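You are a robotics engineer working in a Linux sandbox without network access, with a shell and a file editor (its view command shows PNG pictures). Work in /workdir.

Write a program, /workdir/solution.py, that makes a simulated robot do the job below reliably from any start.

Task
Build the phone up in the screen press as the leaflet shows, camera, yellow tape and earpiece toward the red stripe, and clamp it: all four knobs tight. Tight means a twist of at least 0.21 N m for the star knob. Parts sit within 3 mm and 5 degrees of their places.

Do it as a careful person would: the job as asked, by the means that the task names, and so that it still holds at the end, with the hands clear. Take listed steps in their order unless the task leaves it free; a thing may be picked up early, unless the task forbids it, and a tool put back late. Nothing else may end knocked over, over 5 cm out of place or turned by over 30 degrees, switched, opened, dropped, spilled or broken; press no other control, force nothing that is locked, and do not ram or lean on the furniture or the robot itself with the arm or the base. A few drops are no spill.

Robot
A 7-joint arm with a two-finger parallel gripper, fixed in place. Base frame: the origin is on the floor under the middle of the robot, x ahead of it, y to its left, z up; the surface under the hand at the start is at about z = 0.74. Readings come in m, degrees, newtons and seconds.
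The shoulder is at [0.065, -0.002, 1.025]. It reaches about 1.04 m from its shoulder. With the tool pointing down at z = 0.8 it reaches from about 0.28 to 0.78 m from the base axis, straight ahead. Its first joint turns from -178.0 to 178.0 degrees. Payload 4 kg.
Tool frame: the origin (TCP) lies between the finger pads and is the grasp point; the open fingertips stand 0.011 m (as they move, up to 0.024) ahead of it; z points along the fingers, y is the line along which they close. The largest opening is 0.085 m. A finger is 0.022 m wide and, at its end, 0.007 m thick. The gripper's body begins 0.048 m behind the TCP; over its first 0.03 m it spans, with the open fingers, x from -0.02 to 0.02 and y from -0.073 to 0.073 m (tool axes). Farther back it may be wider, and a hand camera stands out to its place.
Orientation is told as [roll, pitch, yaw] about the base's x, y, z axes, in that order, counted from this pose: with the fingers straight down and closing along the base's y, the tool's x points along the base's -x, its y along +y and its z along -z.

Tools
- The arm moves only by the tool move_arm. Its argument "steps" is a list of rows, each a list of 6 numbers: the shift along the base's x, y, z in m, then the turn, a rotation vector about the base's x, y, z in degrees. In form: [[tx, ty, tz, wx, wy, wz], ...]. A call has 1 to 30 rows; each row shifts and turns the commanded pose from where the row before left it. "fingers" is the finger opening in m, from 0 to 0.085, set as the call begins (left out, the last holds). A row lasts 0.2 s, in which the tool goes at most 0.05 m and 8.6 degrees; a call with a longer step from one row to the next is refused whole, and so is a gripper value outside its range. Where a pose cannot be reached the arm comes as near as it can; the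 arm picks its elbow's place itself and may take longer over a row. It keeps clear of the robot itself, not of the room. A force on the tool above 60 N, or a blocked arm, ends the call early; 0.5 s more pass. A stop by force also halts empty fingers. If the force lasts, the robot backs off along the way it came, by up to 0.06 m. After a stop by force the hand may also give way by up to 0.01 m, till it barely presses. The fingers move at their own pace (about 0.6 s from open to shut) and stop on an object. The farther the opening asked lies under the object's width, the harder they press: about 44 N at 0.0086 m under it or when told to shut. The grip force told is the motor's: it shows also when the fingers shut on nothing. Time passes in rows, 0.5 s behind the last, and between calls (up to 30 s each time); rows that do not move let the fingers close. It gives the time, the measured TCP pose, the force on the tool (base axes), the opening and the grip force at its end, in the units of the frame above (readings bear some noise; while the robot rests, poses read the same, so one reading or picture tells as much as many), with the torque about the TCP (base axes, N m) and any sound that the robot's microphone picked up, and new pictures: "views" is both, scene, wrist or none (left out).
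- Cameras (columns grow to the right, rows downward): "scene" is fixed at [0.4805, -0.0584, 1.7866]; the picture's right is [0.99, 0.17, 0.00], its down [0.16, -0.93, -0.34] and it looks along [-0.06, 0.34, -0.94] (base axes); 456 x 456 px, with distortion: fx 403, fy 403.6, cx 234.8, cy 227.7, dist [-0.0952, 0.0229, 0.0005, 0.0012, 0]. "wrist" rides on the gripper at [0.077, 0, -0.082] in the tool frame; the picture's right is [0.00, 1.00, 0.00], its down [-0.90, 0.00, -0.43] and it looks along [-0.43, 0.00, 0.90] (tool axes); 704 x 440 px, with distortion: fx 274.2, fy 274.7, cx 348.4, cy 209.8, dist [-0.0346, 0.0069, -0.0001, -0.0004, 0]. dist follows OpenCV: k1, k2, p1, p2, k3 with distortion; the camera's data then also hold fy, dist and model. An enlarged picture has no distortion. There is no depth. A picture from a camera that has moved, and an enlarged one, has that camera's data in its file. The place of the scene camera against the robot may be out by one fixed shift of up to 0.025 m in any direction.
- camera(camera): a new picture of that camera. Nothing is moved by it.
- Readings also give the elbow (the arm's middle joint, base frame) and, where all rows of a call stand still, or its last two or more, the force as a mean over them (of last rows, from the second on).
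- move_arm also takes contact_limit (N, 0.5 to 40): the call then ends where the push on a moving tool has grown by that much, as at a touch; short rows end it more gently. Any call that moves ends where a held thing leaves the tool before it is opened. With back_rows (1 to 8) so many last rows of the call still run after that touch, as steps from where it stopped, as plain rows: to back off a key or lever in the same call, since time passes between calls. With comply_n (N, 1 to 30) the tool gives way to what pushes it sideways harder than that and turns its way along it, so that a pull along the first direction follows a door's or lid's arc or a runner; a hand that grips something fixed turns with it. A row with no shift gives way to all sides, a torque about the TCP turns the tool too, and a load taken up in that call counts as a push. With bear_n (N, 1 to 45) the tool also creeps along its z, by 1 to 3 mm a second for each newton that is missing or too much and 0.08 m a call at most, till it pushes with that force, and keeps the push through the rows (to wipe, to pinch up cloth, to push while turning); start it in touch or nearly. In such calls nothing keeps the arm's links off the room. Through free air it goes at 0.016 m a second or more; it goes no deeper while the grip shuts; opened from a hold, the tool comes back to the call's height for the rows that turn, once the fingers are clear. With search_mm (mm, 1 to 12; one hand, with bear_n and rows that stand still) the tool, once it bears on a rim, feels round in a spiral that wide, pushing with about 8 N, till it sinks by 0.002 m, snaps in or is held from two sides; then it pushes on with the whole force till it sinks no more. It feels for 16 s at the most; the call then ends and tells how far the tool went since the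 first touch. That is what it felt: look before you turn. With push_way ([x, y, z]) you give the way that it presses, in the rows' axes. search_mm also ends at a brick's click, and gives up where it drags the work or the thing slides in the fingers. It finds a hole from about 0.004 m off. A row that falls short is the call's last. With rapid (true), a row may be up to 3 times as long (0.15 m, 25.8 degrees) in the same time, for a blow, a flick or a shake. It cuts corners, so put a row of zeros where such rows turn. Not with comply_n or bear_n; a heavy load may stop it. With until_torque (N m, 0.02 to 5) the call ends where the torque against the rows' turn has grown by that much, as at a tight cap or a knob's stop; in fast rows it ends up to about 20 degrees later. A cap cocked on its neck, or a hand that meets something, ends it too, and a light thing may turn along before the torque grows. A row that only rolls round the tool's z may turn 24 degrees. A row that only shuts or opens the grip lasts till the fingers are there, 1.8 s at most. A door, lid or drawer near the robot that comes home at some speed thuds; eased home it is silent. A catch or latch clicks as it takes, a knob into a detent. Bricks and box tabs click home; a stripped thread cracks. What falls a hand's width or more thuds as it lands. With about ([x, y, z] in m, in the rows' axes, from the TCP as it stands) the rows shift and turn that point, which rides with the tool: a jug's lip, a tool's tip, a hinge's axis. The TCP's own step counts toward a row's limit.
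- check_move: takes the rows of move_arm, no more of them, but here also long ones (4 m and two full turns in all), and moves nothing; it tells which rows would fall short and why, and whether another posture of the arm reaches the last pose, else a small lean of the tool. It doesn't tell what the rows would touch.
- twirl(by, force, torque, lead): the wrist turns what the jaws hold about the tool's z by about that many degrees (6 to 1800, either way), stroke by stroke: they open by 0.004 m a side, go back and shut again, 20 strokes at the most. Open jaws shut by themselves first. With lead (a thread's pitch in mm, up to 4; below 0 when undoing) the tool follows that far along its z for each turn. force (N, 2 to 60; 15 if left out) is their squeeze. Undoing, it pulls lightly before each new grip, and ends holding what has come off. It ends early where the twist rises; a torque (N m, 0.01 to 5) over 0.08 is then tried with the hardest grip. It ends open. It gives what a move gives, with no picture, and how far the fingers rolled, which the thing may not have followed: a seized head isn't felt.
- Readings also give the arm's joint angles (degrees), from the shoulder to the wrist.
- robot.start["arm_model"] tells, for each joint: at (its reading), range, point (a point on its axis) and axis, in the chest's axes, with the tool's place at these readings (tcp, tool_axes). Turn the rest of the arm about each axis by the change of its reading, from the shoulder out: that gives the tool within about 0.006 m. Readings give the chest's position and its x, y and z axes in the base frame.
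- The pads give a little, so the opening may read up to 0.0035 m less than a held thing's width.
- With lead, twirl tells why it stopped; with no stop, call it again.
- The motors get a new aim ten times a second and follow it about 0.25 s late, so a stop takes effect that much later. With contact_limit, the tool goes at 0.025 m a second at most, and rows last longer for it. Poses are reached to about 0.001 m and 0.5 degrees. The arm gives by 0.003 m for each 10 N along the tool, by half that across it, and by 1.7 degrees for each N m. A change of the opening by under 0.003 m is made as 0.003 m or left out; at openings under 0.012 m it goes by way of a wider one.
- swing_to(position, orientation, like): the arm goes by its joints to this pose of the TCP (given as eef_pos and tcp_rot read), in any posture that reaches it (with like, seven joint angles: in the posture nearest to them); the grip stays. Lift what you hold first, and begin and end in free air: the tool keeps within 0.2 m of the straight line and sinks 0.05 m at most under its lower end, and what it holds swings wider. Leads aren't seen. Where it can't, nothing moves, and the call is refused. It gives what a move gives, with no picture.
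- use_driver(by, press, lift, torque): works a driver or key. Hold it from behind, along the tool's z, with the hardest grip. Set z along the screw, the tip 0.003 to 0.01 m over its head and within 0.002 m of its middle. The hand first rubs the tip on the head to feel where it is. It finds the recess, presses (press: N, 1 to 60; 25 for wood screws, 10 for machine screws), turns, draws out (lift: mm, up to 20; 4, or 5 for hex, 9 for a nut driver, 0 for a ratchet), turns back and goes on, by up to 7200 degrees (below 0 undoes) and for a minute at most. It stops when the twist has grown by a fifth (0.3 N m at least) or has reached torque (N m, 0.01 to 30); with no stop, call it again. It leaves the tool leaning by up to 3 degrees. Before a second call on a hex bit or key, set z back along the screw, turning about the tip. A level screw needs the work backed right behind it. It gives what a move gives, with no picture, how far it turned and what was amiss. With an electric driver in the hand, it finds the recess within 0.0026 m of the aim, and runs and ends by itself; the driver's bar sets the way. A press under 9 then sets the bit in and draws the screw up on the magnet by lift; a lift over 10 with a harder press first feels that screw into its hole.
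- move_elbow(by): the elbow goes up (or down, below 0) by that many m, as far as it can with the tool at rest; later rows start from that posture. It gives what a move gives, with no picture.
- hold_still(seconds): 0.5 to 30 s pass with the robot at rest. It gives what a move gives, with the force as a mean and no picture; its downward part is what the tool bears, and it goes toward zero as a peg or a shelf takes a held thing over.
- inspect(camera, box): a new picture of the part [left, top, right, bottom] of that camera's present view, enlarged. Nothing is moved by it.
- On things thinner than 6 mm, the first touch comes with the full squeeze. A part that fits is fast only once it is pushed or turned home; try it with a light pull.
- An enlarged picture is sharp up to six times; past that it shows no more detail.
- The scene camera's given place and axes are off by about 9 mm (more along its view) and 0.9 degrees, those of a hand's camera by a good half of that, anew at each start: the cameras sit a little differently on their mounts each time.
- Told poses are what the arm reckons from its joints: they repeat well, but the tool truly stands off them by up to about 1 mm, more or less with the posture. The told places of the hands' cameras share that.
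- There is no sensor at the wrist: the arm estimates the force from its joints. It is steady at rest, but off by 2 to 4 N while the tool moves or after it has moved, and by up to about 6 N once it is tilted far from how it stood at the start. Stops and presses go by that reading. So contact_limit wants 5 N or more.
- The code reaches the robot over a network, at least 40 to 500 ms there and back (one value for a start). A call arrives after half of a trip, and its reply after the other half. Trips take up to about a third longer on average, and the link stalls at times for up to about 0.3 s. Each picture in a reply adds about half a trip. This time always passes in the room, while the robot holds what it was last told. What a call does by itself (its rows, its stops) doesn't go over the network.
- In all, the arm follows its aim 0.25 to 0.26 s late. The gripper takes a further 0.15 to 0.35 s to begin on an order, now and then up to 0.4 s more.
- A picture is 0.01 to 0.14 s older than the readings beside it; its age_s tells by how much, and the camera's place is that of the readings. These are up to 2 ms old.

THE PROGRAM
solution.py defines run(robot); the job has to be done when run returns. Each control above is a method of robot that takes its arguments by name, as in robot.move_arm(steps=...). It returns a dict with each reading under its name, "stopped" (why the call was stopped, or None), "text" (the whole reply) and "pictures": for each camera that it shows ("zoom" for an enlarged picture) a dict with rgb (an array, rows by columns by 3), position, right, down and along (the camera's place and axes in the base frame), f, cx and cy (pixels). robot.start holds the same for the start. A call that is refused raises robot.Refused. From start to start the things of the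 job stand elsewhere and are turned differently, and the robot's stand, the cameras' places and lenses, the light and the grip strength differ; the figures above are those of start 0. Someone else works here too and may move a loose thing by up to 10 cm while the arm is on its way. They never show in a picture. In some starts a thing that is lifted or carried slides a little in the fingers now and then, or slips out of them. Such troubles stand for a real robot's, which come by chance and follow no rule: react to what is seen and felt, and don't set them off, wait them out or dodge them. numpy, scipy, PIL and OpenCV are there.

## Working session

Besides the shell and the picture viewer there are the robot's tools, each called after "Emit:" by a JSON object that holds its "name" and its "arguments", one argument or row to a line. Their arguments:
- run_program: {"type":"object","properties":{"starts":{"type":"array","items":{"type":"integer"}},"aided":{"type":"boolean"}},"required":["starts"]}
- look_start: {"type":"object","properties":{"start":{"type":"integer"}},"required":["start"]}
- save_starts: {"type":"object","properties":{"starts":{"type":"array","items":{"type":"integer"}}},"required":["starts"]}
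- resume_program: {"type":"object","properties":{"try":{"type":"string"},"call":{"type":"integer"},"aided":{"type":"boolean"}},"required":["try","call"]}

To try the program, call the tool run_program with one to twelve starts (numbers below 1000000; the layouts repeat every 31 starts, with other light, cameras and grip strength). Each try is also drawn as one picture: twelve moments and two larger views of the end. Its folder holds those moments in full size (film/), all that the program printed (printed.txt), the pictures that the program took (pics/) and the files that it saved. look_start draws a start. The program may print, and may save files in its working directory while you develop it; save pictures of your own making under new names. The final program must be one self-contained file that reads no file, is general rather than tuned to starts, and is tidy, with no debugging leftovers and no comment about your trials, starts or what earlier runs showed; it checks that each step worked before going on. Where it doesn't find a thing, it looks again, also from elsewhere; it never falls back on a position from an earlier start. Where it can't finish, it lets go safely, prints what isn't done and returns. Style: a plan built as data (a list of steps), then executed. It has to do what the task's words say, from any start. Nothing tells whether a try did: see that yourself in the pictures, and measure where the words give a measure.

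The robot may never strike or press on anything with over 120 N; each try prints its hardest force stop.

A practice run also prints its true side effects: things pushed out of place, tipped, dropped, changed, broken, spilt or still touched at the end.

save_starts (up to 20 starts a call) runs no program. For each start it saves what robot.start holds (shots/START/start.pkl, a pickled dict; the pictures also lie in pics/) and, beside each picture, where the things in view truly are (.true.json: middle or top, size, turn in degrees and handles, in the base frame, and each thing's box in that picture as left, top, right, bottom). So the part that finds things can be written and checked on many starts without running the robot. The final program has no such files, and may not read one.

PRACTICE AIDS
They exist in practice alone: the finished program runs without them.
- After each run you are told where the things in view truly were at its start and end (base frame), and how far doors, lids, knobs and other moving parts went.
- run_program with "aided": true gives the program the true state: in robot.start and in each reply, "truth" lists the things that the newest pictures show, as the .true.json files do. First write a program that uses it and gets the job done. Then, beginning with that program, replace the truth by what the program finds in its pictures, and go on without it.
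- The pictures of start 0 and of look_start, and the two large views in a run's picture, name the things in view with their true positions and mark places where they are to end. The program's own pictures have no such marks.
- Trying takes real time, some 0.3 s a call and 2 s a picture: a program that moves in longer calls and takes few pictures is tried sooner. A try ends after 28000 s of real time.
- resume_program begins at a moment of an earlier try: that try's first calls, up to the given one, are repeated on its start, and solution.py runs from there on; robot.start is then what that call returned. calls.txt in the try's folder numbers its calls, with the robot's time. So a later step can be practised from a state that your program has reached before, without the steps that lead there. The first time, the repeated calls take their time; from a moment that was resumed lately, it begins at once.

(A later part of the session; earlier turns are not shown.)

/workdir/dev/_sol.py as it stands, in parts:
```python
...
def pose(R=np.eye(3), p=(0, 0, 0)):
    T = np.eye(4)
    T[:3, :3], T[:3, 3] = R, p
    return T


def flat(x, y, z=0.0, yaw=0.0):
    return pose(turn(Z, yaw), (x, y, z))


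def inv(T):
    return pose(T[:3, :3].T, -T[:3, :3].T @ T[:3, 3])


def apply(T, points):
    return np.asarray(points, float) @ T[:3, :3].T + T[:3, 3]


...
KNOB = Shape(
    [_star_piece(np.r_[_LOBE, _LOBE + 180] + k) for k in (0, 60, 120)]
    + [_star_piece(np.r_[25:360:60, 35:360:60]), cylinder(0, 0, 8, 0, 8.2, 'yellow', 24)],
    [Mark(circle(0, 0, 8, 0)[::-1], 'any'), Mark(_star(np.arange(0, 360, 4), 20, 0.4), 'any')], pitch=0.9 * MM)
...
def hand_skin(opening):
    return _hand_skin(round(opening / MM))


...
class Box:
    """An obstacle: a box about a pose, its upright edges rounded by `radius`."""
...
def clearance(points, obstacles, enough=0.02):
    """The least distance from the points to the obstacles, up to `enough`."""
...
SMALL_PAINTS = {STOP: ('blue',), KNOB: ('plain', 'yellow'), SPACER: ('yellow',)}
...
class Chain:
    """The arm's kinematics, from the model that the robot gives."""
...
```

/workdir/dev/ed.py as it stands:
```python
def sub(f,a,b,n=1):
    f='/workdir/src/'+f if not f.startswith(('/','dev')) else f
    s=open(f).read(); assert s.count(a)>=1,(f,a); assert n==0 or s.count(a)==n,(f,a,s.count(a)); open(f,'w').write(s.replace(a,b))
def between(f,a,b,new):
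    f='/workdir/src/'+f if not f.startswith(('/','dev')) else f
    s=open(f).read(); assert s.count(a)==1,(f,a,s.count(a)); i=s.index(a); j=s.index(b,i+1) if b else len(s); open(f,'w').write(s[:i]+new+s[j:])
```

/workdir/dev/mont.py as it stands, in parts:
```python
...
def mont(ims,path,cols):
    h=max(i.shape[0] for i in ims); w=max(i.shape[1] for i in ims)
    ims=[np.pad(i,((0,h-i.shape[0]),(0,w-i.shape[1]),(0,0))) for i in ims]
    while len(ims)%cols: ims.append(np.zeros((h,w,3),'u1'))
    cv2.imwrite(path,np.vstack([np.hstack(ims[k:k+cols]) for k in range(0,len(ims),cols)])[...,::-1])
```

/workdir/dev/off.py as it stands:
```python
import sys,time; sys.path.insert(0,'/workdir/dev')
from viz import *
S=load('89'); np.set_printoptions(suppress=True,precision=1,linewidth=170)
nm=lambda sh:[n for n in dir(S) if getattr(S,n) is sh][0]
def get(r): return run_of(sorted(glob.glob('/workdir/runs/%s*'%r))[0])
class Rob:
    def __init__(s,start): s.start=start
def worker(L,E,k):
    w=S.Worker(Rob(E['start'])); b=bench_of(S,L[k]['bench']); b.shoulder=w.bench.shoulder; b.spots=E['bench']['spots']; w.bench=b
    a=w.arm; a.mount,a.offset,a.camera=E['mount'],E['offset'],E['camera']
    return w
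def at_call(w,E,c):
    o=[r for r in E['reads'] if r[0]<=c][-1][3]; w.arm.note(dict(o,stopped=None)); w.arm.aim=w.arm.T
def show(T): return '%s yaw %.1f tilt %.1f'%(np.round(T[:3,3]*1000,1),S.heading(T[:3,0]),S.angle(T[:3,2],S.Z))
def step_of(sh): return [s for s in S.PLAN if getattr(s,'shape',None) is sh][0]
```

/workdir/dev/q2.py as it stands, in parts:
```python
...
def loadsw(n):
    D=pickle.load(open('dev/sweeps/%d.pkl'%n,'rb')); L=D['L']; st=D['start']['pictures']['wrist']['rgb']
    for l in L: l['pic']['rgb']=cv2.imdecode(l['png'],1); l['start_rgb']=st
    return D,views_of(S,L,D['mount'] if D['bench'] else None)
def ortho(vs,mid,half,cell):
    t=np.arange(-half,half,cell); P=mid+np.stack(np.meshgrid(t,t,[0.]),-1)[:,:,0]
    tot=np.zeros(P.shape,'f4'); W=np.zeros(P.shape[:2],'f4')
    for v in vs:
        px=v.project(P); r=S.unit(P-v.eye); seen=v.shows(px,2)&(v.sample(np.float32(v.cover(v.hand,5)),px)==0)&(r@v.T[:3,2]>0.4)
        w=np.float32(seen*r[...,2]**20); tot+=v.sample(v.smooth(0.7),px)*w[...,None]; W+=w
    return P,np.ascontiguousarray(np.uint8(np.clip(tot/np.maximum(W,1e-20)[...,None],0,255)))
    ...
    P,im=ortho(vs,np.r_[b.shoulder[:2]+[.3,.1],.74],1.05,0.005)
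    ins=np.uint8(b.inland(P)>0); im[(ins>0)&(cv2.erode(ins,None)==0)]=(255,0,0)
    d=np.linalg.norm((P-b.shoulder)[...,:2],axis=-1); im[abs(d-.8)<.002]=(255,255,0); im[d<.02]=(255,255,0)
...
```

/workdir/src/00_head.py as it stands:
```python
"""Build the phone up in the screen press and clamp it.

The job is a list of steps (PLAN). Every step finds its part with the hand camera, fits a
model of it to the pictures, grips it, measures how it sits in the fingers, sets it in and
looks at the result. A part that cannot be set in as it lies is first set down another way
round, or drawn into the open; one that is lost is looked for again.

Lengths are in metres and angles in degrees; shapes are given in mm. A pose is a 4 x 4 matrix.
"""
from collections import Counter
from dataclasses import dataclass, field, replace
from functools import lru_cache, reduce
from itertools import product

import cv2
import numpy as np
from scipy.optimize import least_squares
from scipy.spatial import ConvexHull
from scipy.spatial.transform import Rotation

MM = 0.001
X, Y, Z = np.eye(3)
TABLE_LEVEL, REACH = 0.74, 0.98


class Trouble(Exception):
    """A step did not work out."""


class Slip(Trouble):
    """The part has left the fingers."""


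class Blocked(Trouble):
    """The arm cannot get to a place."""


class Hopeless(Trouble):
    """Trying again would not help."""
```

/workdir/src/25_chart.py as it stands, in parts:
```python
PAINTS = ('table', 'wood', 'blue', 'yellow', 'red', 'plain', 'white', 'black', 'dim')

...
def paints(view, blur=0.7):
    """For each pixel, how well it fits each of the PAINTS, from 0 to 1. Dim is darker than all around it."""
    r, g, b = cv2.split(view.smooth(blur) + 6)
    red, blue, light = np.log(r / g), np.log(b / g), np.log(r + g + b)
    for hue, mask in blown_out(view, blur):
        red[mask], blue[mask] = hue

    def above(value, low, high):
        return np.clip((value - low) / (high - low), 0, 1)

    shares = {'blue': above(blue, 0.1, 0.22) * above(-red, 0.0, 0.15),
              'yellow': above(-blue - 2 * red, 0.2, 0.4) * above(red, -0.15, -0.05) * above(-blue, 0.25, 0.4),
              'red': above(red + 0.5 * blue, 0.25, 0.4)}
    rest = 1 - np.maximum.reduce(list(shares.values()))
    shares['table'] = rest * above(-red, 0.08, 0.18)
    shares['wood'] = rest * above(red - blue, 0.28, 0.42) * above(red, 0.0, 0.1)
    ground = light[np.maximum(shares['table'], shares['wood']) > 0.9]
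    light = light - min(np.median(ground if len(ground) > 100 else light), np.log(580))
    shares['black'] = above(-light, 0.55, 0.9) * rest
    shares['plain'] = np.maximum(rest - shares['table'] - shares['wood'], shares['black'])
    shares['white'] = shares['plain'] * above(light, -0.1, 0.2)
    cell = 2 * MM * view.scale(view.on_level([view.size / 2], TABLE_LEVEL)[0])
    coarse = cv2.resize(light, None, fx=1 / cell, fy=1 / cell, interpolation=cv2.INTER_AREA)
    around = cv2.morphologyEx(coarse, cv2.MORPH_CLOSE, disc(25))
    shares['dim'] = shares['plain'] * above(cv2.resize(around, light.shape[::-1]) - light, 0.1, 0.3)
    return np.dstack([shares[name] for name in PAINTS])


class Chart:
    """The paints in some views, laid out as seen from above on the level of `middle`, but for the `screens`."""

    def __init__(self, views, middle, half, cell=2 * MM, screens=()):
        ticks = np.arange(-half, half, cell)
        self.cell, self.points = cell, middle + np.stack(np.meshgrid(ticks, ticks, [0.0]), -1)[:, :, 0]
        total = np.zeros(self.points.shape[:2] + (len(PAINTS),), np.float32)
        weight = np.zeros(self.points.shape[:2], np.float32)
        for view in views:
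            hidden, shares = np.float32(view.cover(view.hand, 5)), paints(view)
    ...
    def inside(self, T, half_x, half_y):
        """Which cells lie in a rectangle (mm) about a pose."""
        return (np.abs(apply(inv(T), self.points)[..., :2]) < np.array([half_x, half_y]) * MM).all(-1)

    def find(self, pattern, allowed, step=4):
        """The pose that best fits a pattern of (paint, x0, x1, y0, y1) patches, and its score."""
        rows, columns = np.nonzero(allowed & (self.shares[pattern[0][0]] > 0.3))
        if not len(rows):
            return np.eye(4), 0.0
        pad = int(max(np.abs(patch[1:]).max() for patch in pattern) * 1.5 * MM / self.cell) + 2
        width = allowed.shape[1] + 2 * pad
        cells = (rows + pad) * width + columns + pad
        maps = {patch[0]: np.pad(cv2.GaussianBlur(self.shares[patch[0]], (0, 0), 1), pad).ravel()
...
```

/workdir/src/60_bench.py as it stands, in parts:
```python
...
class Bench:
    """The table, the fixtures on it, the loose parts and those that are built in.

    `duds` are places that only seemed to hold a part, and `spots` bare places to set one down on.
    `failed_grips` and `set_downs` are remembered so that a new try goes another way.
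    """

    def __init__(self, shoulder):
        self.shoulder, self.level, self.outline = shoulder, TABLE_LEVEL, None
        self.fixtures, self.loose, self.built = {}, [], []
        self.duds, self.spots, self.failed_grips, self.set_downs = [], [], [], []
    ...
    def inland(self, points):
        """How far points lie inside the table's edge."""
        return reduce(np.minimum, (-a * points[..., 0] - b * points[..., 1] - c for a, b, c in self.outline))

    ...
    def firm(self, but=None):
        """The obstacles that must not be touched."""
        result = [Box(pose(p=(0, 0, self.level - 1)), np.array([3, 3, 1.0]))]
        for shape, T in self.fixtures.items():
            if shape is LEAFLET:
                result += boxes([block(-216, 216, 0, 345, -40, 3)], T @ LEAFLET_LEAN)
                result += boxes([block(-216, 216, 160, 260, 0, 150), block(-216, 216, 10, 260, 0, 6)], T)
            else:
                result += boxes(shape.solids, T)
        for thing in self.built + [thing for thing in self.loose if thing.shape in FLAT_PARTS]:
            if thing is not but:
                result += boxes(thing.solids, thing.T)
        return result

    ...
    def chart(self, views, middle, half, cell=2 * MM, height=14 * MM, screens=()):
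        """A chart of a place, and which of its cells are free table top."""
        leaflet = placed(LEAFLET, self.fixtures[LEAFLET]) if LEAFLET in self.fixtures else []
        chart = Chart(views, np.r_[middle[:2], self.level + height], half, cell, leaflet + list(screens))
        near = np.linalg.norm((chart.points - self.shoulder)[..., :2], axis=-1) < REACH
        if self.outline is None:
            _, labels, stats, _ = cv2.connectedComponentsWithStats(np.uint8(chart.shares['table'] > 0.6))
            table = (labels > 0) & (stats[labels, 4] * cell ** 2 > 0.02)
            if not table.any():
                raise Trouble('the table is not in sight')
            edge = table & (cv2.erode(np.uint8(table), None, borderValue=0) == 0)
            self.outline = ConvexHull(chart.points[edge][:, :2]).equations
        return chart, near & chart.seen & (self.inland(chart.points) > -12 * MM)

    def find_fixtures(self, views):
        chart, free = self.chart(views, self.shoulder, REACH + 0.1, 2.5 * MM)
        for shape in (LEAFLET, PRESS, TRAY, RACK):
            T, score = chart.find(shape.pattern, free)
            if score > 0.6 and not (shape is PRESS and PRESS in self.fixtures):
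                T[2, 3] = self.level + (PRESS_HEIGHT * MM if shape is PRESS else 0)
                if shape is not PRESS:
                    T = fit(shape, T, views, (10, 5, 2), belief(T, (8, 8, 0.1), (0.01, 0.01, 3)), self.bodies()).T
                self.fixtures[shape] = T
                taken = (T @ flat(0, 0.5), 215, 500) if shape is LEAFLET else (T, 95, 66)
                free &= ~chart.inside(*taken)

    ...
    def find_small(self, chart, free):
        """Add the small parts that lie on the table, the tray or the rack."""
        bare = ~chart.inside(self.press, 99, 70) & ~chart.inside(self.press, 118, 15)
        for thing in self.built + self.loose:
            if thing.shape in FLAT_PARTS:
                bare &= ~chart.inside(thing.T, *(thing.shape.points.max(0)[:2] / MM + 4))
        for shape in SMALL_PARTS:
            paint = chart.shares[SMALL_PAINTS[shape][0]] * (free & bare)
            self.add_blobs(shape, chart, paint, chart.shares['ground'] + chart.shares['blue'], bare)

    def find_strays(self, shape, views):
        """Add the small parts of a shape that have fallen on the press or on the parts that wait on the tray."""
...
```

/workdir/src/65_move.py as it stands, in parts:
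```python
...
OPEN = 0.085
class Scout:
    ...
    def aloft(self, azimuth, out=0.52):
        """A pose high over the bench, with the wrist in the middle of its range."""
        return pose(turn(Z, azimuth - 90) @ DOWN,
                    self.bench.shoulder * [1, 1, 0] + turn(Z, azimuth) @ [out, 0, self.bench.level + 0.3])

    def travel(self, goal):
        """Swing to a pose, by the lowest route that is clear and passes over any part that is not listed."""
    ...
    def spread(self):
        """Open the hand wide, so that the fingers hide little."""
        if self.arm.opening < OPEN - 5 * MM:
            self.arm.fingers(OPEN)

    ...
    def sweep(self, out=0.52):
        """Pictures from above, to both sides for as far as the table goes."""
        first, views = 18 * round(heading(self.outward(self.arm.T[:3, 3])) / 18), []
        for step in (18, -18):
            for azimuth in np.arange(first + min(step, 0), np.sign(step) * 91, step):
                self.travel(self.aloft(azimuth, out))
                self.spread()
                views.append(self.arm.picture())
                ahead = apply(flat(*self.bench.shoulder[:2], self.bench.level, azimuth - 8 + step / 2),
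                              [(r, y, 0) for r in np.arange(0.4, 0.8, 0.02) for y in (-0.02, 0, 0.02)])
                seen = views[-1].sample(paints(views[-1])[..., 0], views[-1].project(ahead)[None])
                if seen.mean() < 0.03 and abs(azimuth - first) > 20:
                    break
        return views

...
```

View /workdir/dev/m.png

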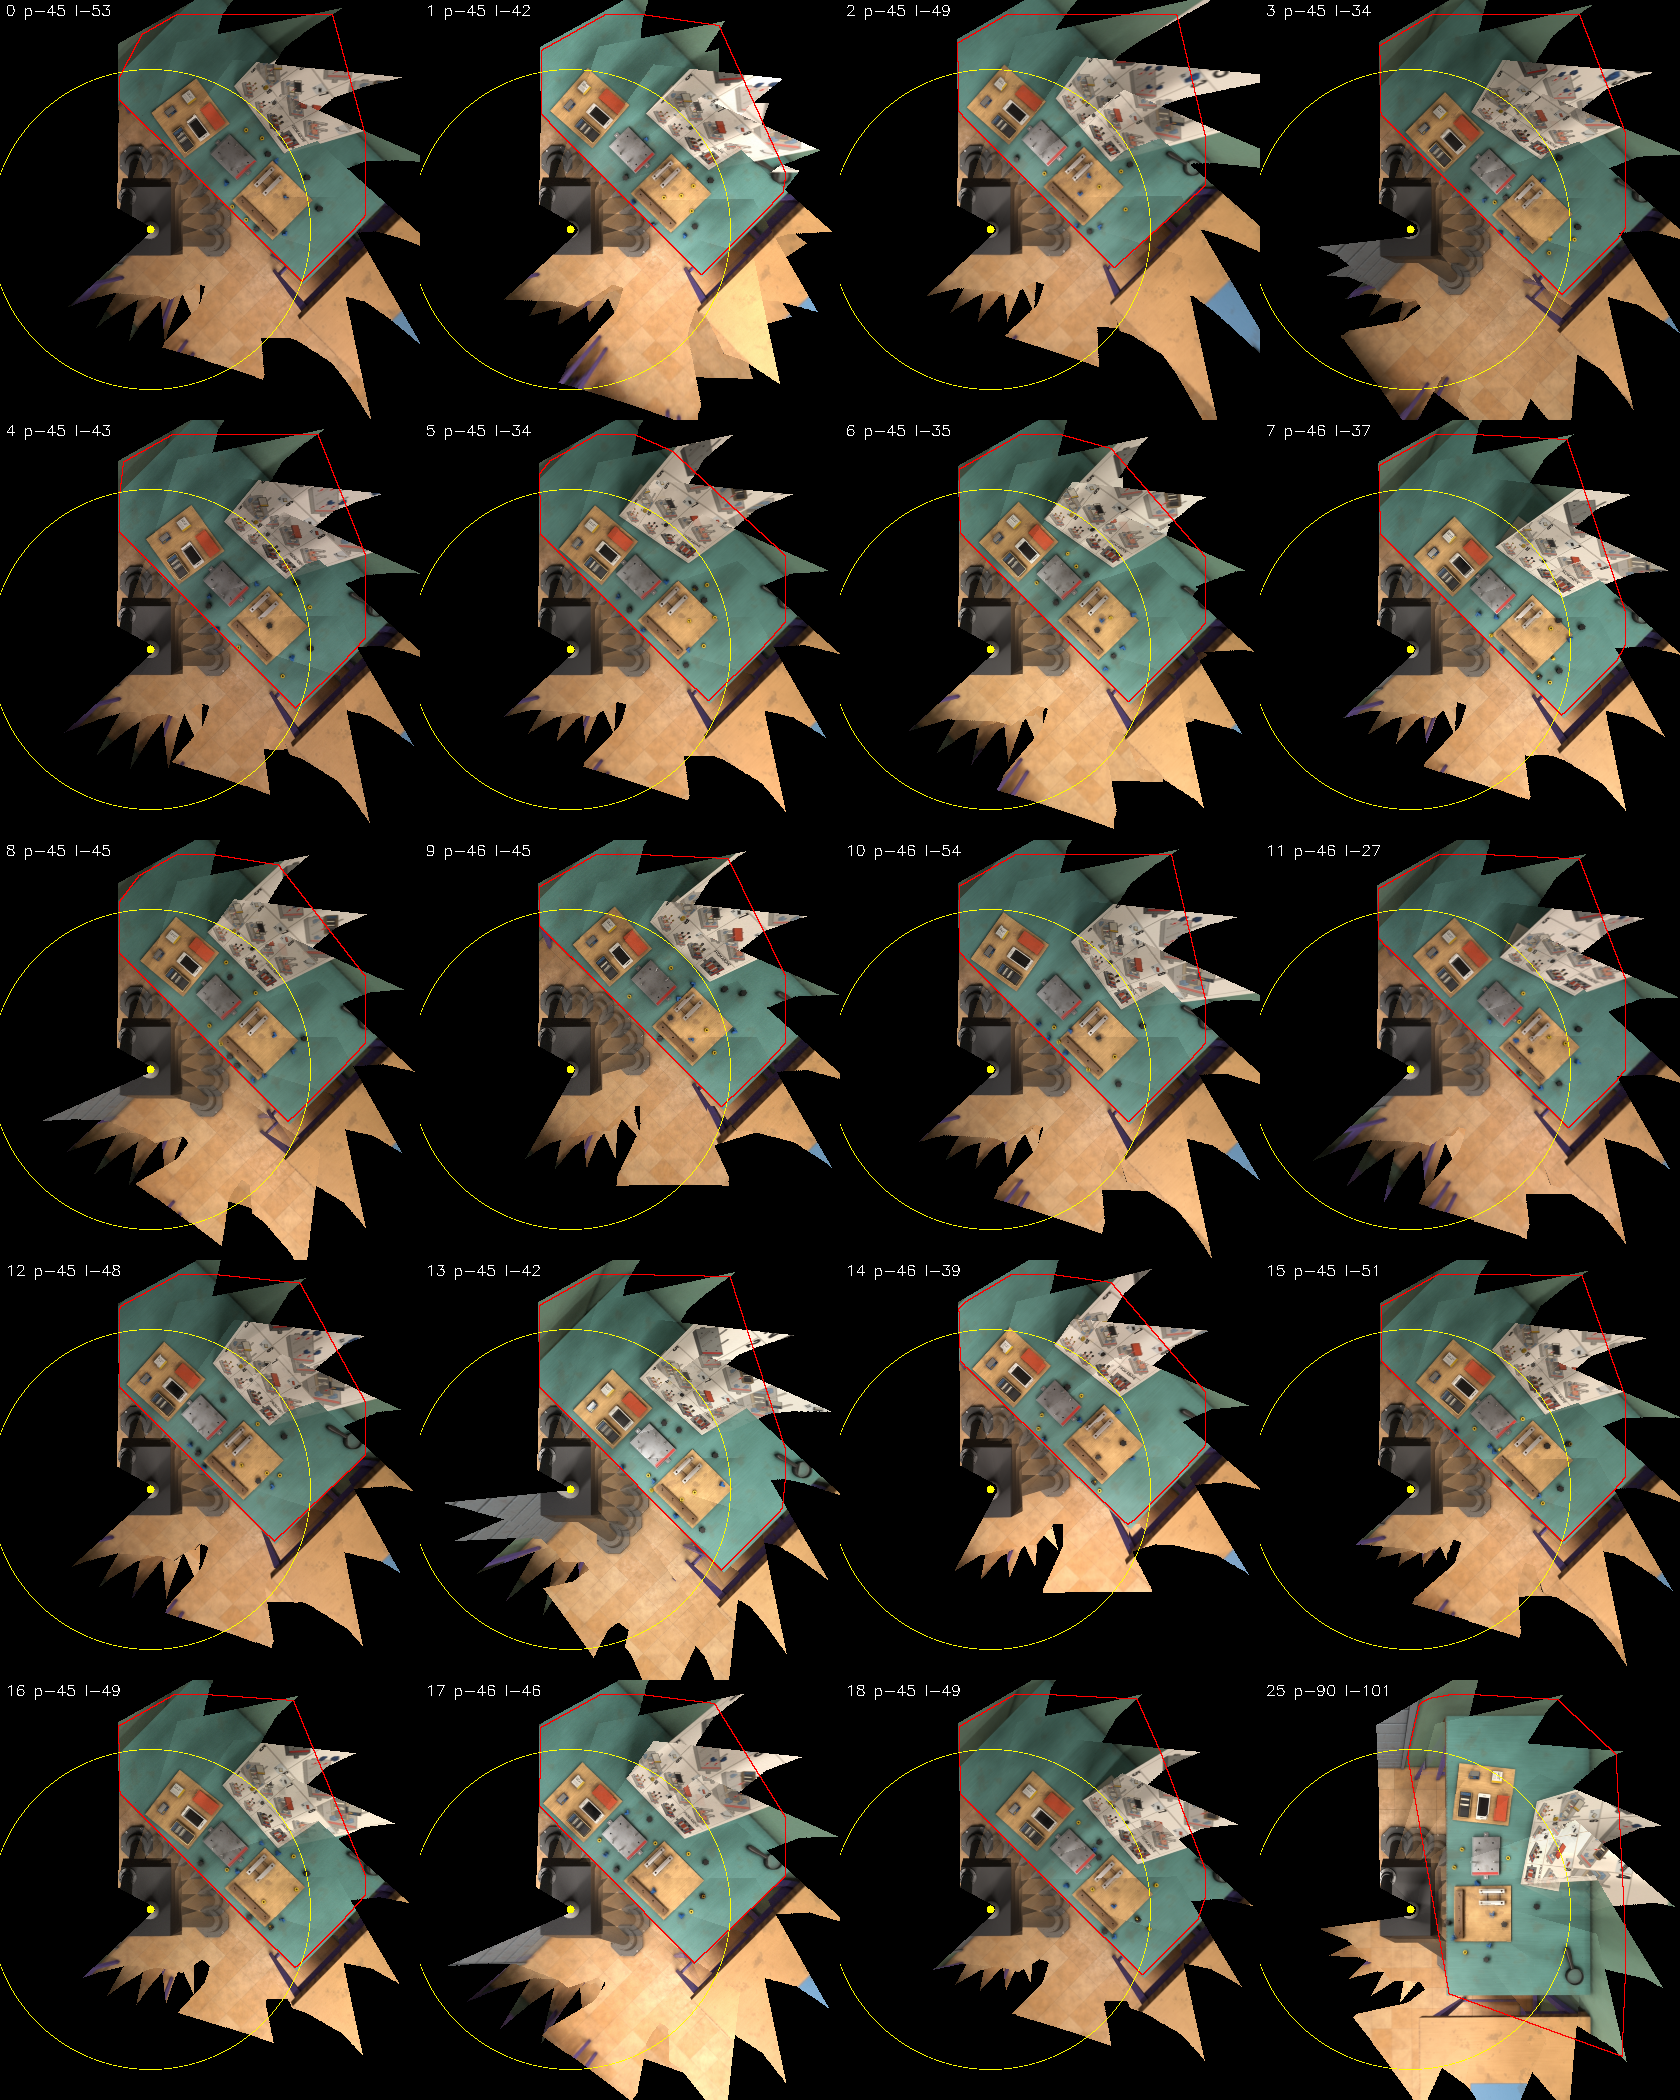

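```bash
cd /workdir; cat > dev/q3.py <<'EOF'
import sys; sys.path.insert(0,'dev')
from q2 import *
ims=[]
for n in map(int,sys.argv[1:]):
    D,vs=loadsw(n); sh=S.Chain(D['start']).shoulder
    P,im=ortho(vs,np.r_[sh[:2]+[.3,.1],.74],1.05,0.005)
    r,g,b=cv2.split(np.float32(im)+6); red,blue=np.log(r/g),np.log(b/g)
    m=(red<-0.13); d=blue-red*0.6
    med=np.median(d[m])
    out=cv2.applyColorMap(np.uint8(np.clip((d-med)*600+160,0,255)),cv2.COLORMAP_JET)[...,::-1].copy(); out[~m]=im[~m]//3
    out=np.ascontiguousarray(out[::-1]); cv2.putText(out,'%d %.2f %.2f'%(n,np.median(red[m]),np.median(blue[m])),(5,15),0,.5,(255,255,255)); ims.append(out)
mont(ims,'dev/m.png',4)
EOF
python3 dev/q3.py 0 1 2 3 5 9 13 14 17 25 32 33 36 70 99 103
```

```text
(no output)
```

View /workdir/dev/m.png

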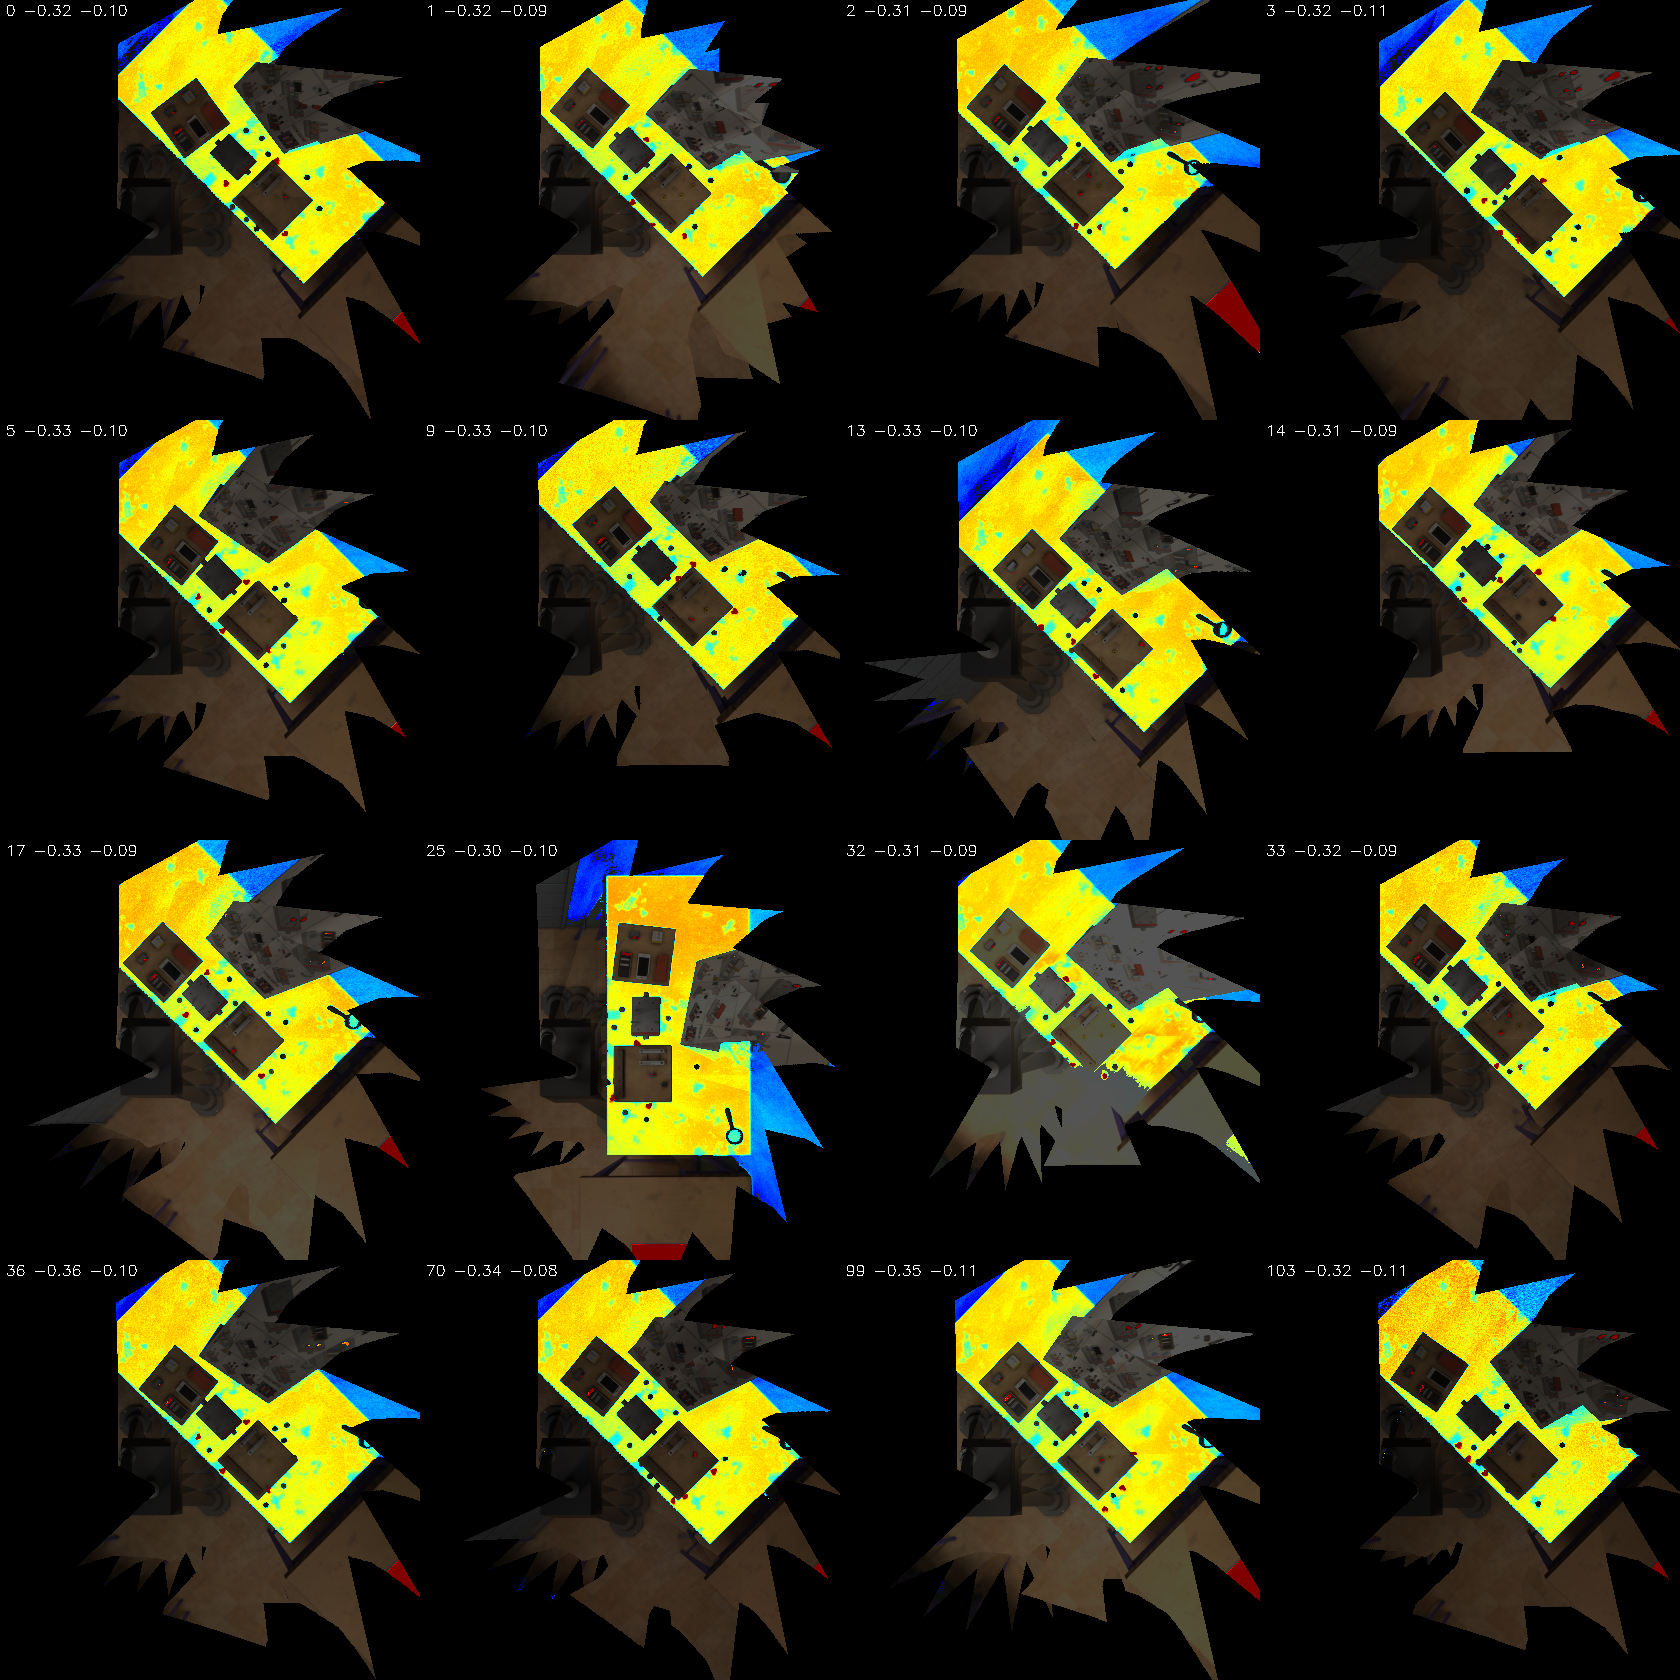

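```bash
cd /workdir; cp -r src old/src_068; cat src/10_geometry.py | sed -n 1,200p; grep -n "outline\|inland" src/*.py
```

```text
# ---------------------------------------------------------------- geometry

def unit(v):
    v = np.asarray(v, float)
    return v / np.maximum(np.linalg.norm(v, axis=-1, keepdims=True), 1e-12)


def turn(axis, degrees):
    return cv2.Rodrigues(unit(axis) * np.radians(degrees))[0]


def rotvec(R):
    return Rotation.from_matrix(R).as_rotvec()


def pose(R=np.eye(3), p=(0, 0, 0)):
    T = np.eye(4)
    T[:3, :3], T[:3, 3] = R, p
    return T


def flat(x, y, z=0.0, yaw=0.0):
    return pose(turn(Z, yaw), (x, y, z))


def inv(T):
    return pose(T[:3, :3].T, -T[:3, :3].T @ T[:3, 3])


def apply(T, points):
    return np.asarray(points, float) @ T[:3, :3].T + T[:3, 3]


def shifted(T, by):
    return pose(T[:3, :3], T[:3, 3] + by)


def nudged(T, d):
    """T after a shift d[:3] and a turn d[3:] (radians) about its own origin, in outer axes."""
    return pose(cv2.Rodrigues(np.array(d[3:], float))[0] @ T[:3, :3], T[:3, 3] + d[:3])


def difference(A, B):
    """The d for which nudged(B, d) is A."""
    return np.r_[A[:3, 3] - B[:3, 3], rotvec(A[:3, :3] @ B[:3, :3].T)]


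def apart(A, B):
    d = difference(A, B)
    return np.linalg.norm(d[:3]), np.degrees(np.linalg.norm(d[3:]))


def gap(a, b):
    """The distance between two points as seen from above."""
    return np.hypot(a[0] - b[0], a[1] - b[1])


def angle(a, b):
    return np.degrees(np.arccos(np.clip(unit(a) @ unit(b), -1, 1)))


def heading(v):
    return np.degrees(np.arctan2(v[1], v[0]))


def yaw_of(T):
    return heading(T[:3, 1]) - 90


def aligning(a, b):
    """The least turn that brings direction a to direction b."""
    axis = np.cross(a, b)
    if np.linalg.norm(axis) < 1e-9:
        axis = np.cross(a, X if abs(unit(a)[0]) < 0.9 else Y)
    return turn(axis, angle(a, b))


def levelled(T):
    return pose(aligning(T[:3, 2], Z) @ T[:3, :3], T[:3, 3])


def rect(x0, x1, y0, y1, z):
    return np.array([[x0, y0, z], [x1, y0, z], [x1, y1, z], [x0, y1, z]], float) * MM


def circle(x, y, radius, z, n=32):
    a = np.arange(n) * 2 * np.pi / n
    return np.c_[x + radius * np.cos(a), y + radius * np.sin(a), np.full(n, z)] * MM


def rounded(half_x, half_y, radius, z):
    a = np.radians(np.linspace(0, 90, 5))
    corners = [(1, 1), (-1, 1), (-1, -1), (1, -1)]
    return np.vstack([np.c_[sx * (half_x - radius) + radius * np.cos(a + k * np.pi / 2),
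                            sy * (half_y - radius) + radius * np.sin(a + k * np.pi / 2),
                            np.full(5, z)] for k, (sx, sy) in enumerate(corners)]) * MM


class Solid:
    """A convex body, given by rings of corner points; `tint` is the channel it stands out in."""

    def __init__(self, *rings, tint=None):
        self.points, self.tint = np.vstack(rings), tint
        self.planes = np.unique(ConvexHull(self.points).equations.round(7), axis=0)

    def hides(self, eye, points, margin=-0.12 * MM):
        """Which points lie behind the body or in it, as seen from the eye."""
        start = self.planes[:, :3] @ eye + self.planes[:, 3] - margin
        slope = (points - eye) @ self.planes[:, :3].T
        slope[np.abs(slope) < 1e-12] = 1e-12
        t = -start / slope
        enter = np.where(slope < 0, t, 0).max(1)
        leave = np.where(slope > 0, t, 1).min(1)
        return np.maximum(enter, 0) < np.minimum(leave, 1)


def block(x0, x1, y0, y1, z0, z1, tint=None):
    return Solid(rect(x0, x1, y0, y1, z0), rect(x0, x1, y0, y1, z1), tint=tint)


def cylinder(x, y, radius, z0, z1, tint=None, n=32):
    return Solid(circle(x, y, radius, z0, n), circle(x, y, radius, z1, n), tint=tint)


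@dataclass
class Mark:
    """A flat patch, counter-clockwise about its face's normal, that stands out in a channel."""
    ring: np.ndarray
    tint: str
    sides: tuple = None


@dataclass(eq=False)
class Shape:
    """A thing's model. `pattern` lists the patches of paint that it shows from above."""
    solids: list
    marks: list = field(default_factory=list)
    pitch: float = 1.5 * MM
    pattern: list = None

    def __post_init__(self):
        self.points = np.vstack([s.points for s in self.solids])
        self.middle = (self.points.min(0) + self.points.max(0)) / 2
        self.radius = np.linalg.norm(self.points - self.middle, axis=1).max()


src/40_hand.py:19:        for outline, half in ((pad, 11), (links, 19)):
src/40_hand.py:20:            solids.append(Solid(np.array([(x, side * y, z) for y, z in outline for x in (-half, half)]) * MM))
src/45_recognise.py:73:def outline_fit(shape, views, masks, near, turns):
src/45_recognise.py:74:    """For each attitude, the pose whose outlines come closest to the masks; the closest first."""
src/45_recognise.py:164:        guesses = unlike(shape, outline_fit(shape, views, masks, near, turns), 10 if shape is KNOB else 2, 7)
src/45_recognise.py:173:               for T in unlike(shape, outline_fit(shape, views, masks, near, attitudes(shape)), 4, 28)]
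src/60_bench.py:44:        self.shoulder, self.level, self.outline = shoulder, TABLE_LEVEL, None
src/60_bench.py:60:    def inland(self, points):
src/60_bench.py:62:        return reduce(np.minimum, (-a * points[..., 0] - b * points[..., 1] - c for a, b, c in self.outline))
src/60_bench.py:103:        if self.outline is None:
src/60_bench.py:109:            self.outline = ConvexHull(chart.points[edge][:, :2]).equations
src/60_bench.py:110:        return chart, near & chart.seen & (self.inland(chart.points) > -12 * MM)
src/60_bench.py:129:        T, score = chart.find(shape.pattern, free & (self.inland(chart.points) > 0.02))
src/60_bench.py:148:                       * min(self.inland(middle) / 0.03 + 0.7, 1)
src/60_bench.py:213:                + max(0.12 - self.inland(point), 0) * 3)
src/65_move.py:140:            bench.outline, bench.fixtures = None, {}
```

```bash
cd /workdir; cat src/40_hand.py; cat dev/ed.py; grep -n "reduce\|ConvexHull" src/*.py
```

```text
# ---------------------------------------------------------------- the hand, and what is in its way

DOWN = np.diag([-1.0, 1.0, -1.0])


def fingertip(opening):
    """How far the fingertips stand ahead of the TCP; they move on an arc as they shut."""
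    return np.sqrt(0.0575 ** 2 - (opening / 2 - 0.0057) ** 2) - 0.033


@lru_cache(maxsize=None)
def _hand_solids(opening):
    face, tip = opening / 2, fingertip(opening * MM) / MM
    solids = []
    for side in (-1, 1):
        pad = [(face, tip), (face + 7.5, tip), (face + 7.5, tip - 38), (face, tip - 38)]
        links = [(face, tip - 36), (face + 12, tip - 36), (face + 33, tip - 43), (face + 35, tip - 51),
                 (72, -68), (72, -92), (min(face, 20), -92)]
        for outline, half in ((pad, 11), (links, 19)):
            solids.append(Solid(np.array([(x, side * y, z) for y, z in outline for x in (-half, half)]) * MM))
    return solids + [block(-20, 20, -40, 40, -92, -48)]


def hand_solids(opening):
    """Finger, links, finger, links and palm, in the tool's frame."""
    return _hand_solids(round(opening / MM * 2) / 2)


WRIST = [Solid(circle(0, 0, 30, -62, 12), circle(0, 0, 44, -80, 12), circle(0, 0, 46, -320, 12)),
         block(40, 104, -26, 26, -118, -68), block(-72, -30, -24, 24, -125, -72),
         block(30, 90, -50, 50, -175, -135)]


def skin(solid, pitch):
    """Points all over a solid's surface."""
    points = []
    for corners in solid.points[ConvexHull(solid.points).simplices]:
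        n = int(np.ceil(np.linalg.norm(corners - np.roll(corners, 1, 0), axis=1).max() / pitch))
        shares = np.array([(i, j, n - i - j) for i in range(n + 1) for j in range(n + 1 - i)]) / n
        points.append(shares @ corners)
    points = np.vstack([solid.points] + points)
    keep = np.unique(np.round(points / pitch), axis=0, return_index=True)[1]
    return np.vstack([solid.points, points[keep]])


@lru_cache(maxsize=None)
def _hand_skin(opening):
    pitches = [3 * MM, 7 * MM, 3 * MM, 7 * MM, 9 * MM]
    return np.vstack([skin(s, p) for s, p in zip(_hand_solids(opening), pitches)]
                     + [skin(s, 14 * MM) for s in WRIST])


def hand_skin(opening):
    return _hand_skin(round(opening / MM))


@lru_cache(maxsize=None)
def part_skin(shape):
    return np.vstack([skin(solid, 3 * MM) for solid in shape.solids])


@dataclass
class Box:
    """An obstacle: a box about a pose, its upright edges rounded by `radius`."""
    T: np.ndarray
    half: np.ndarray
    radius: float = 0.0

    def distance(self, points):
        over = np.abs((points - self.T[:3, 3]) @ self.T[:3, :3]) - self.half
        a, b = over[:, 0] + self.radius, over[:, 1] + self.radius
        side = np.hypot(np.maximum(a, 0), np.maximum(b, 0)) + np.minimum(np.maximum(a, b), 0) - self.radius
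        up = over[:, 2]
        return np.hypot(np.maximum(side, 0), np.maximum(up, 0)) + np.minimum(np.maximum(side, up), 0)


def boxes(solids, T):
    """Obstacles for solids at a pose."""
    result = []
    for solid in solids:
        low, high = solid.points.min(0), solid.points.max(0)
        half = (high - low) / 2
        widest = np.linalg.norm(solid.points[:, :2] - (low + high)[:2] / 2, axis=1).max()
        radius = half[:2].min() if widest < 1.05 * half[:2].max() and half[:2].min() > 0.8 * widest else 0.0
        result.append(Box(T @ pose(p=(low + high) / 2), half, radius))
    return result


def clearance(points, obstacles, enough=0.02):
    """The least distance from the points to the obstacles, up to `enough`."""
    low, high, least = points.min(0), points.max(0), enough
    for box in obstacles:
        span = np.abs(box.T[:3, :3]) @ box.half + max(least, 0)
        a, b = box.T[:3, 3] - span, box.T[:3, 3] + span
        if (a < high).all() and (b > low).all():
            near = points[points[:, 2] < b[2]]
            least = min(least, box.distance(near).min())
    return least


def sub(f,a,b,n=1):
    f='/workdir/src/'+f if not f.startswith(('/','dev')) else f
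    s=open(f).read(); assert s.count(a)>=1,(f,a); assert n==0 or s.count(a)==n,(f,a,s.count(a)); open(f,'w').write(s.replace(a,b))
def between(f,a,b,new):
    f='/workdir/src/'+f if not f.startswith(('/','dev')) else f
    s=open(f).read(); assert s.count(a)==1,(f,a,s.count(a)); i=s.index(a); j=s.index(b,i+1) if b else len(s); open(f,'w').write(s[:i]+new+s[j:])
src/00_head.py:12:from functools import lru_cache, reduce
src/00_head.py:18:from scipy.spatial import ConvexHull
src/10_geometry.py:104:        self.planes = np.unique(ConvexHull(self.points).equations.round(7), axis=0)
src/25_chart.py:31:    rest = 1 - np.maximum.reduce(list(shares.values()))
src/40_hand.py:37:    for corners in solid.points[ConvexHull(solid.points).simplices]:
src/45_recognise.py:84:    corners = np.float32(shape.points[ConvexHull(shape.points).vertices] - shape.middle)
src/60_bench.py:62:        return reduce(np.minimum, (-a * points[..., 0] - b * points[..., 1] - c for a, b, c in self.outline))
src/60_bench.py:109:            self.outline = ConvexHull(chart.points[edge][:, :2]).equations
```

```bash
cd /workdir/dev; cat > e70.py <<'EOF'
from ed import *
sub('00_head.py','from functools import lru_cache, reduce','from functools import lru_cache')
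sub('25_chart.py',"'white', 'black', 'dim')","'white', 'black', 'dim', 'wall')")
sub('25_chart.py','''    """For each pixel, how well it fits each of the PAINTS, from 0 to 1. Dim is darker than all around it."""
''','''    """For each pixel, how well it fits each of the PAINTS, from 0 to 1.

    Dim is darker than all around it, and the wall's green is the table's with less blue in it.
    """
''')
sub('25_chart.py','''    shares['wood'] = rest *''','''    shares['wall'] = shares['table'] * above(0.6 * red - blue, -0.04, 0.01)
    shares['wood'] = rest *''')
sub('25_chart.py','''class Chart:
''','''def best_span(gains):
    """The run of gains with the largest sum."""
    sums = np.r_[0, np.cumsum(gains)]
    end = (sums - np.minimum.accumulate(sums)).argmax()
    return slice(sums[:end + 1].argmin(), end)


class Chart:
''')
sub('25_chart.py','''    def find(self, pattern, allowed, step=4):''','''    def rectangle(self, gain):
        """The pose and the half sizes of the rectangle over whose cells a gain adds up to the most."""
        middle = len(gain) // 2

        def fitted(yaw):
            turned = cv2.warpAffine(np.float32(gain), cv2.getRotationMatrix2D((middle, middle), yaw, 1), gain.shape)
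            rows = [np.maximum(turned, 0).sum(1).argmax()]
            for _ in range(3):
                columns = best_span(turned[rows].sum(0))
                rows = best_span(turned[:, columns].sum(1))
            return turned[rows, columns].sum(), yaw, (columns.start, rows.start), (columns.stop, rows.stop)

        rough = max(map(fitted, np.arange(0, 90.0, 3)))[1]
        _, yaw, *corners = max(map(fitted, rough + np.arange(-3, 3, 0.15)))
        low, high = (np.array(corners) - middle - 0.5) * self.cell
        return flat(*self.points[middle, middle], yaw) @ flat(*(low + high) / 2), (high - low) / 2

    def find(self, pattern, allowed, step=4):''')
sub('60_bench.py','''        self.shoulder, self.level, self.outline = shoulder, TABLE_LEVEL, None
''','''        self.shoulder, self.level, self.outline, self.walls = shoulder, TABLE_LEVEL, None, []
''')
sub('60_bench.py','''    """The table, the fixtures on it, the loose parts and those that are built in.
''','''    """The table, the walls beside it, the fixtures on it, the loose parts and those that are built in.
''')
sub('60_bench.py','''        return reduce(np.minimum, (-a * points[..., 0] - b * points[..., 1] - c for a, b, c in self.outline))
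''','''        T, half = self.outline
        return (half - np.abs(apply(inv(T), points)[..., :2])).min(-1)
''')
sub('60_bench.py','''        result = [Box(pose(p=(0, 0, self.level - 1)), np.array([3, 3, 1.0]))]
''','''        result = [Box(pose(p=(0, 0, self.level - 1)), np.array([3, 3, 1.0]))] + self.walls
''')
between('60_bench.py','''            _, labels, stats, _ = cv2.connectedComponentsWithStats(np.uint8(chart.shares['table'] > 0.6))''','    def find_fixtures','''            self.find_table(chart)
        return chart, near & chart.seen & (self.inland(chart.points) > -12 * MM)

    def find_table(self, chart):
        """Find the table's outline, and the walls along its far sides."""
        T, half = chart.rectangle(chart.shares['table'] - 1.5 * chart.shares['wall'] - 0.2 * chart.seen)
        if half.min() < 0.1:
            raise Trouble('the table is not in sight')
        self.outline, self.walls = (T, half), []
        for side in range(4):
            edge = T @ flat(0, 0, 0, 90 * side) @ flat(half[side % 2], 0)
            beyond = chart.seen & chart.inside(edge @ flat(0.05, 0), 40, half[1 - side % 2] / MM)
            if chart.shares['wall'][beyond].sum() > 0.5 * beyond.sum() and apply(inv(edge), self.shoulder)[0] < -0.3:
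                self.walls.append(Box(edge @ flat(0.5, 0), np.array([0.5, 2, 2])))

''')
sub('60_bench.py','''            paint = chart.shares[SMALL_PAINTS[shape][0]] * (free & bare)
''','''            paint = chart.shares[SMALL_PAINTS[shape][0]] * (free & bare)
            if shape is KNOB:  # what shows beyond the table's edge may be as dark as a knob
                paint *= self.inland(chart.points) > -4 * MM
''')
sub('65_move.py','''                self.travel(self.aloft(azimuth, out))
                self.spread()
''','''                if clearance(apply(self.aloft(azimuth, out), hand_skin(OPEN)), self.bench.walls, 0.05) < 0.05:
                    break
                self.travel(self.aloft(azimuth, out))
                self.spread()
''')
EOF
python3 e70.py; cd ..; sed -i 's/ins=np.uint8(b.inland(P)>0);/print(n,show(b.outline[0]),b.outline[1]*2e3,len(b.walls),[nm(f) for f in b.fixtures]); [im.__setitem__(abs(w.distance(P.reshape(-1,3)).reshape(P.shape[:2])+.01)<.004,(0,0,255)) for w in b.walls]; ins=np.uint8(b.inland(P)>0);/' dev/q2.py; time python3 dev/q2.py 0 1 2 3 5 9 11 13 14 17 25 32 33 36 70 99
```

```text
0 [577.5 468.9 754. ] yaw 45.1 tilt 0.0 [ 692.5 1375. ] 1 ['LEAFLET', 'PRESS', 'TRAY', 'RACK']
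1 [477.1 498.4 754. ] yaw 45.0 tilt 0.0 [ 687.5 1367.5] 0 ['LEAFLET', 'PRESS', 'TRAY', 'RACK']
2 [445.7 529.7 754. ] yaw 45.1 tilt 0.0 [ 687.5 1357.5] 0 ['LEAFLET', 'PRESS', 'TRAY', 'RACK']
3 [577.  402.8 754. ] yaw 45.1 tilt 0.0 [ 692.5 1377.5] 1 ['LEAFLET', 'PRESS', 'TRAY', 'RACK']
5 [509.2 470.  754. ] yaw 45.3 tilt 0.0 [ 692.5 1375. ] 1 ['LEAFLET', 'PRESS', 'TRAY', 'RACK']
9 [573.  533.7 754. ] yaw 45.1 tilt 0.0 [ 677.5 1372.5] 1 ['LEAFLET', 'PRESS', 'TRAY', 'RACK']
11 [610.6 436.3 754. ] yaw 45.1 tilt 0.0 [ 697.5 1377.5] 1 ['LEAFLET', 'PRESS', 'TRAY', 'RACK']
13 [576.8 330.3 754. ] yaw 44.7 tilt 0.0 [ 692.5 1380. ] 1 ['LEAFLET', 'PRESS', 'TRAY', 'RACK']
14 [505.  541.9 754. ] yaw 45.6 tilt 0.0 [ 695. 1370.] 0 ['LEAFLET', 'PRESS', 'TRAY', 'RACK']
17 [442.  467.8 754. ] yaw 45.3 tilt 0.0 [ 695.  1372.5] 0 ['LEAFLET', 'PRESS', 'TRAY', 'RACK']
25 [591.5 264.5 754. ] yaw 0.7 tilt 0.0 [ 697.5 1377.5] 2 ['LEAFLET', 'PRESS', 'TRAY', 'RACK']
32 [476.8 502.1 754. ] yaw 45.1 tilt 0.0 [ 687.5 1375. ] 1 ['LEAFLET', 'PRESS', 'TRAY', 'RACK']
33 [457.7 519.6 754. ] yaw 45.0 tilt 0.0 [ 690. 1330.] 0 ['LEAFLET', 'PRESS', 'TRAY', 'RACK']
36 [508.8 470.4 754. ] yaw 45.1 tilt 0.0 [ 697.5 1375. ] 1 ['LEAFLET', 'PRESS', 'TRAY', 'RACK']
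70 [512.7 468.4 754. ] yaw 45.0 tilt 0.0 [ 700. 1380.] 1 ['LEAFLET', 'PRESS', 'TRAY', 'RACK']
99 [509.  471.7 754. ] yaw 45.3 tilt 0.0 [ 700.  1377.5] 1 ['LEAFLET', 'PRESS', 'TRAY', 'RACK']
real	0m50.576s
user	0m54.437s
sys	0m1.126s
```

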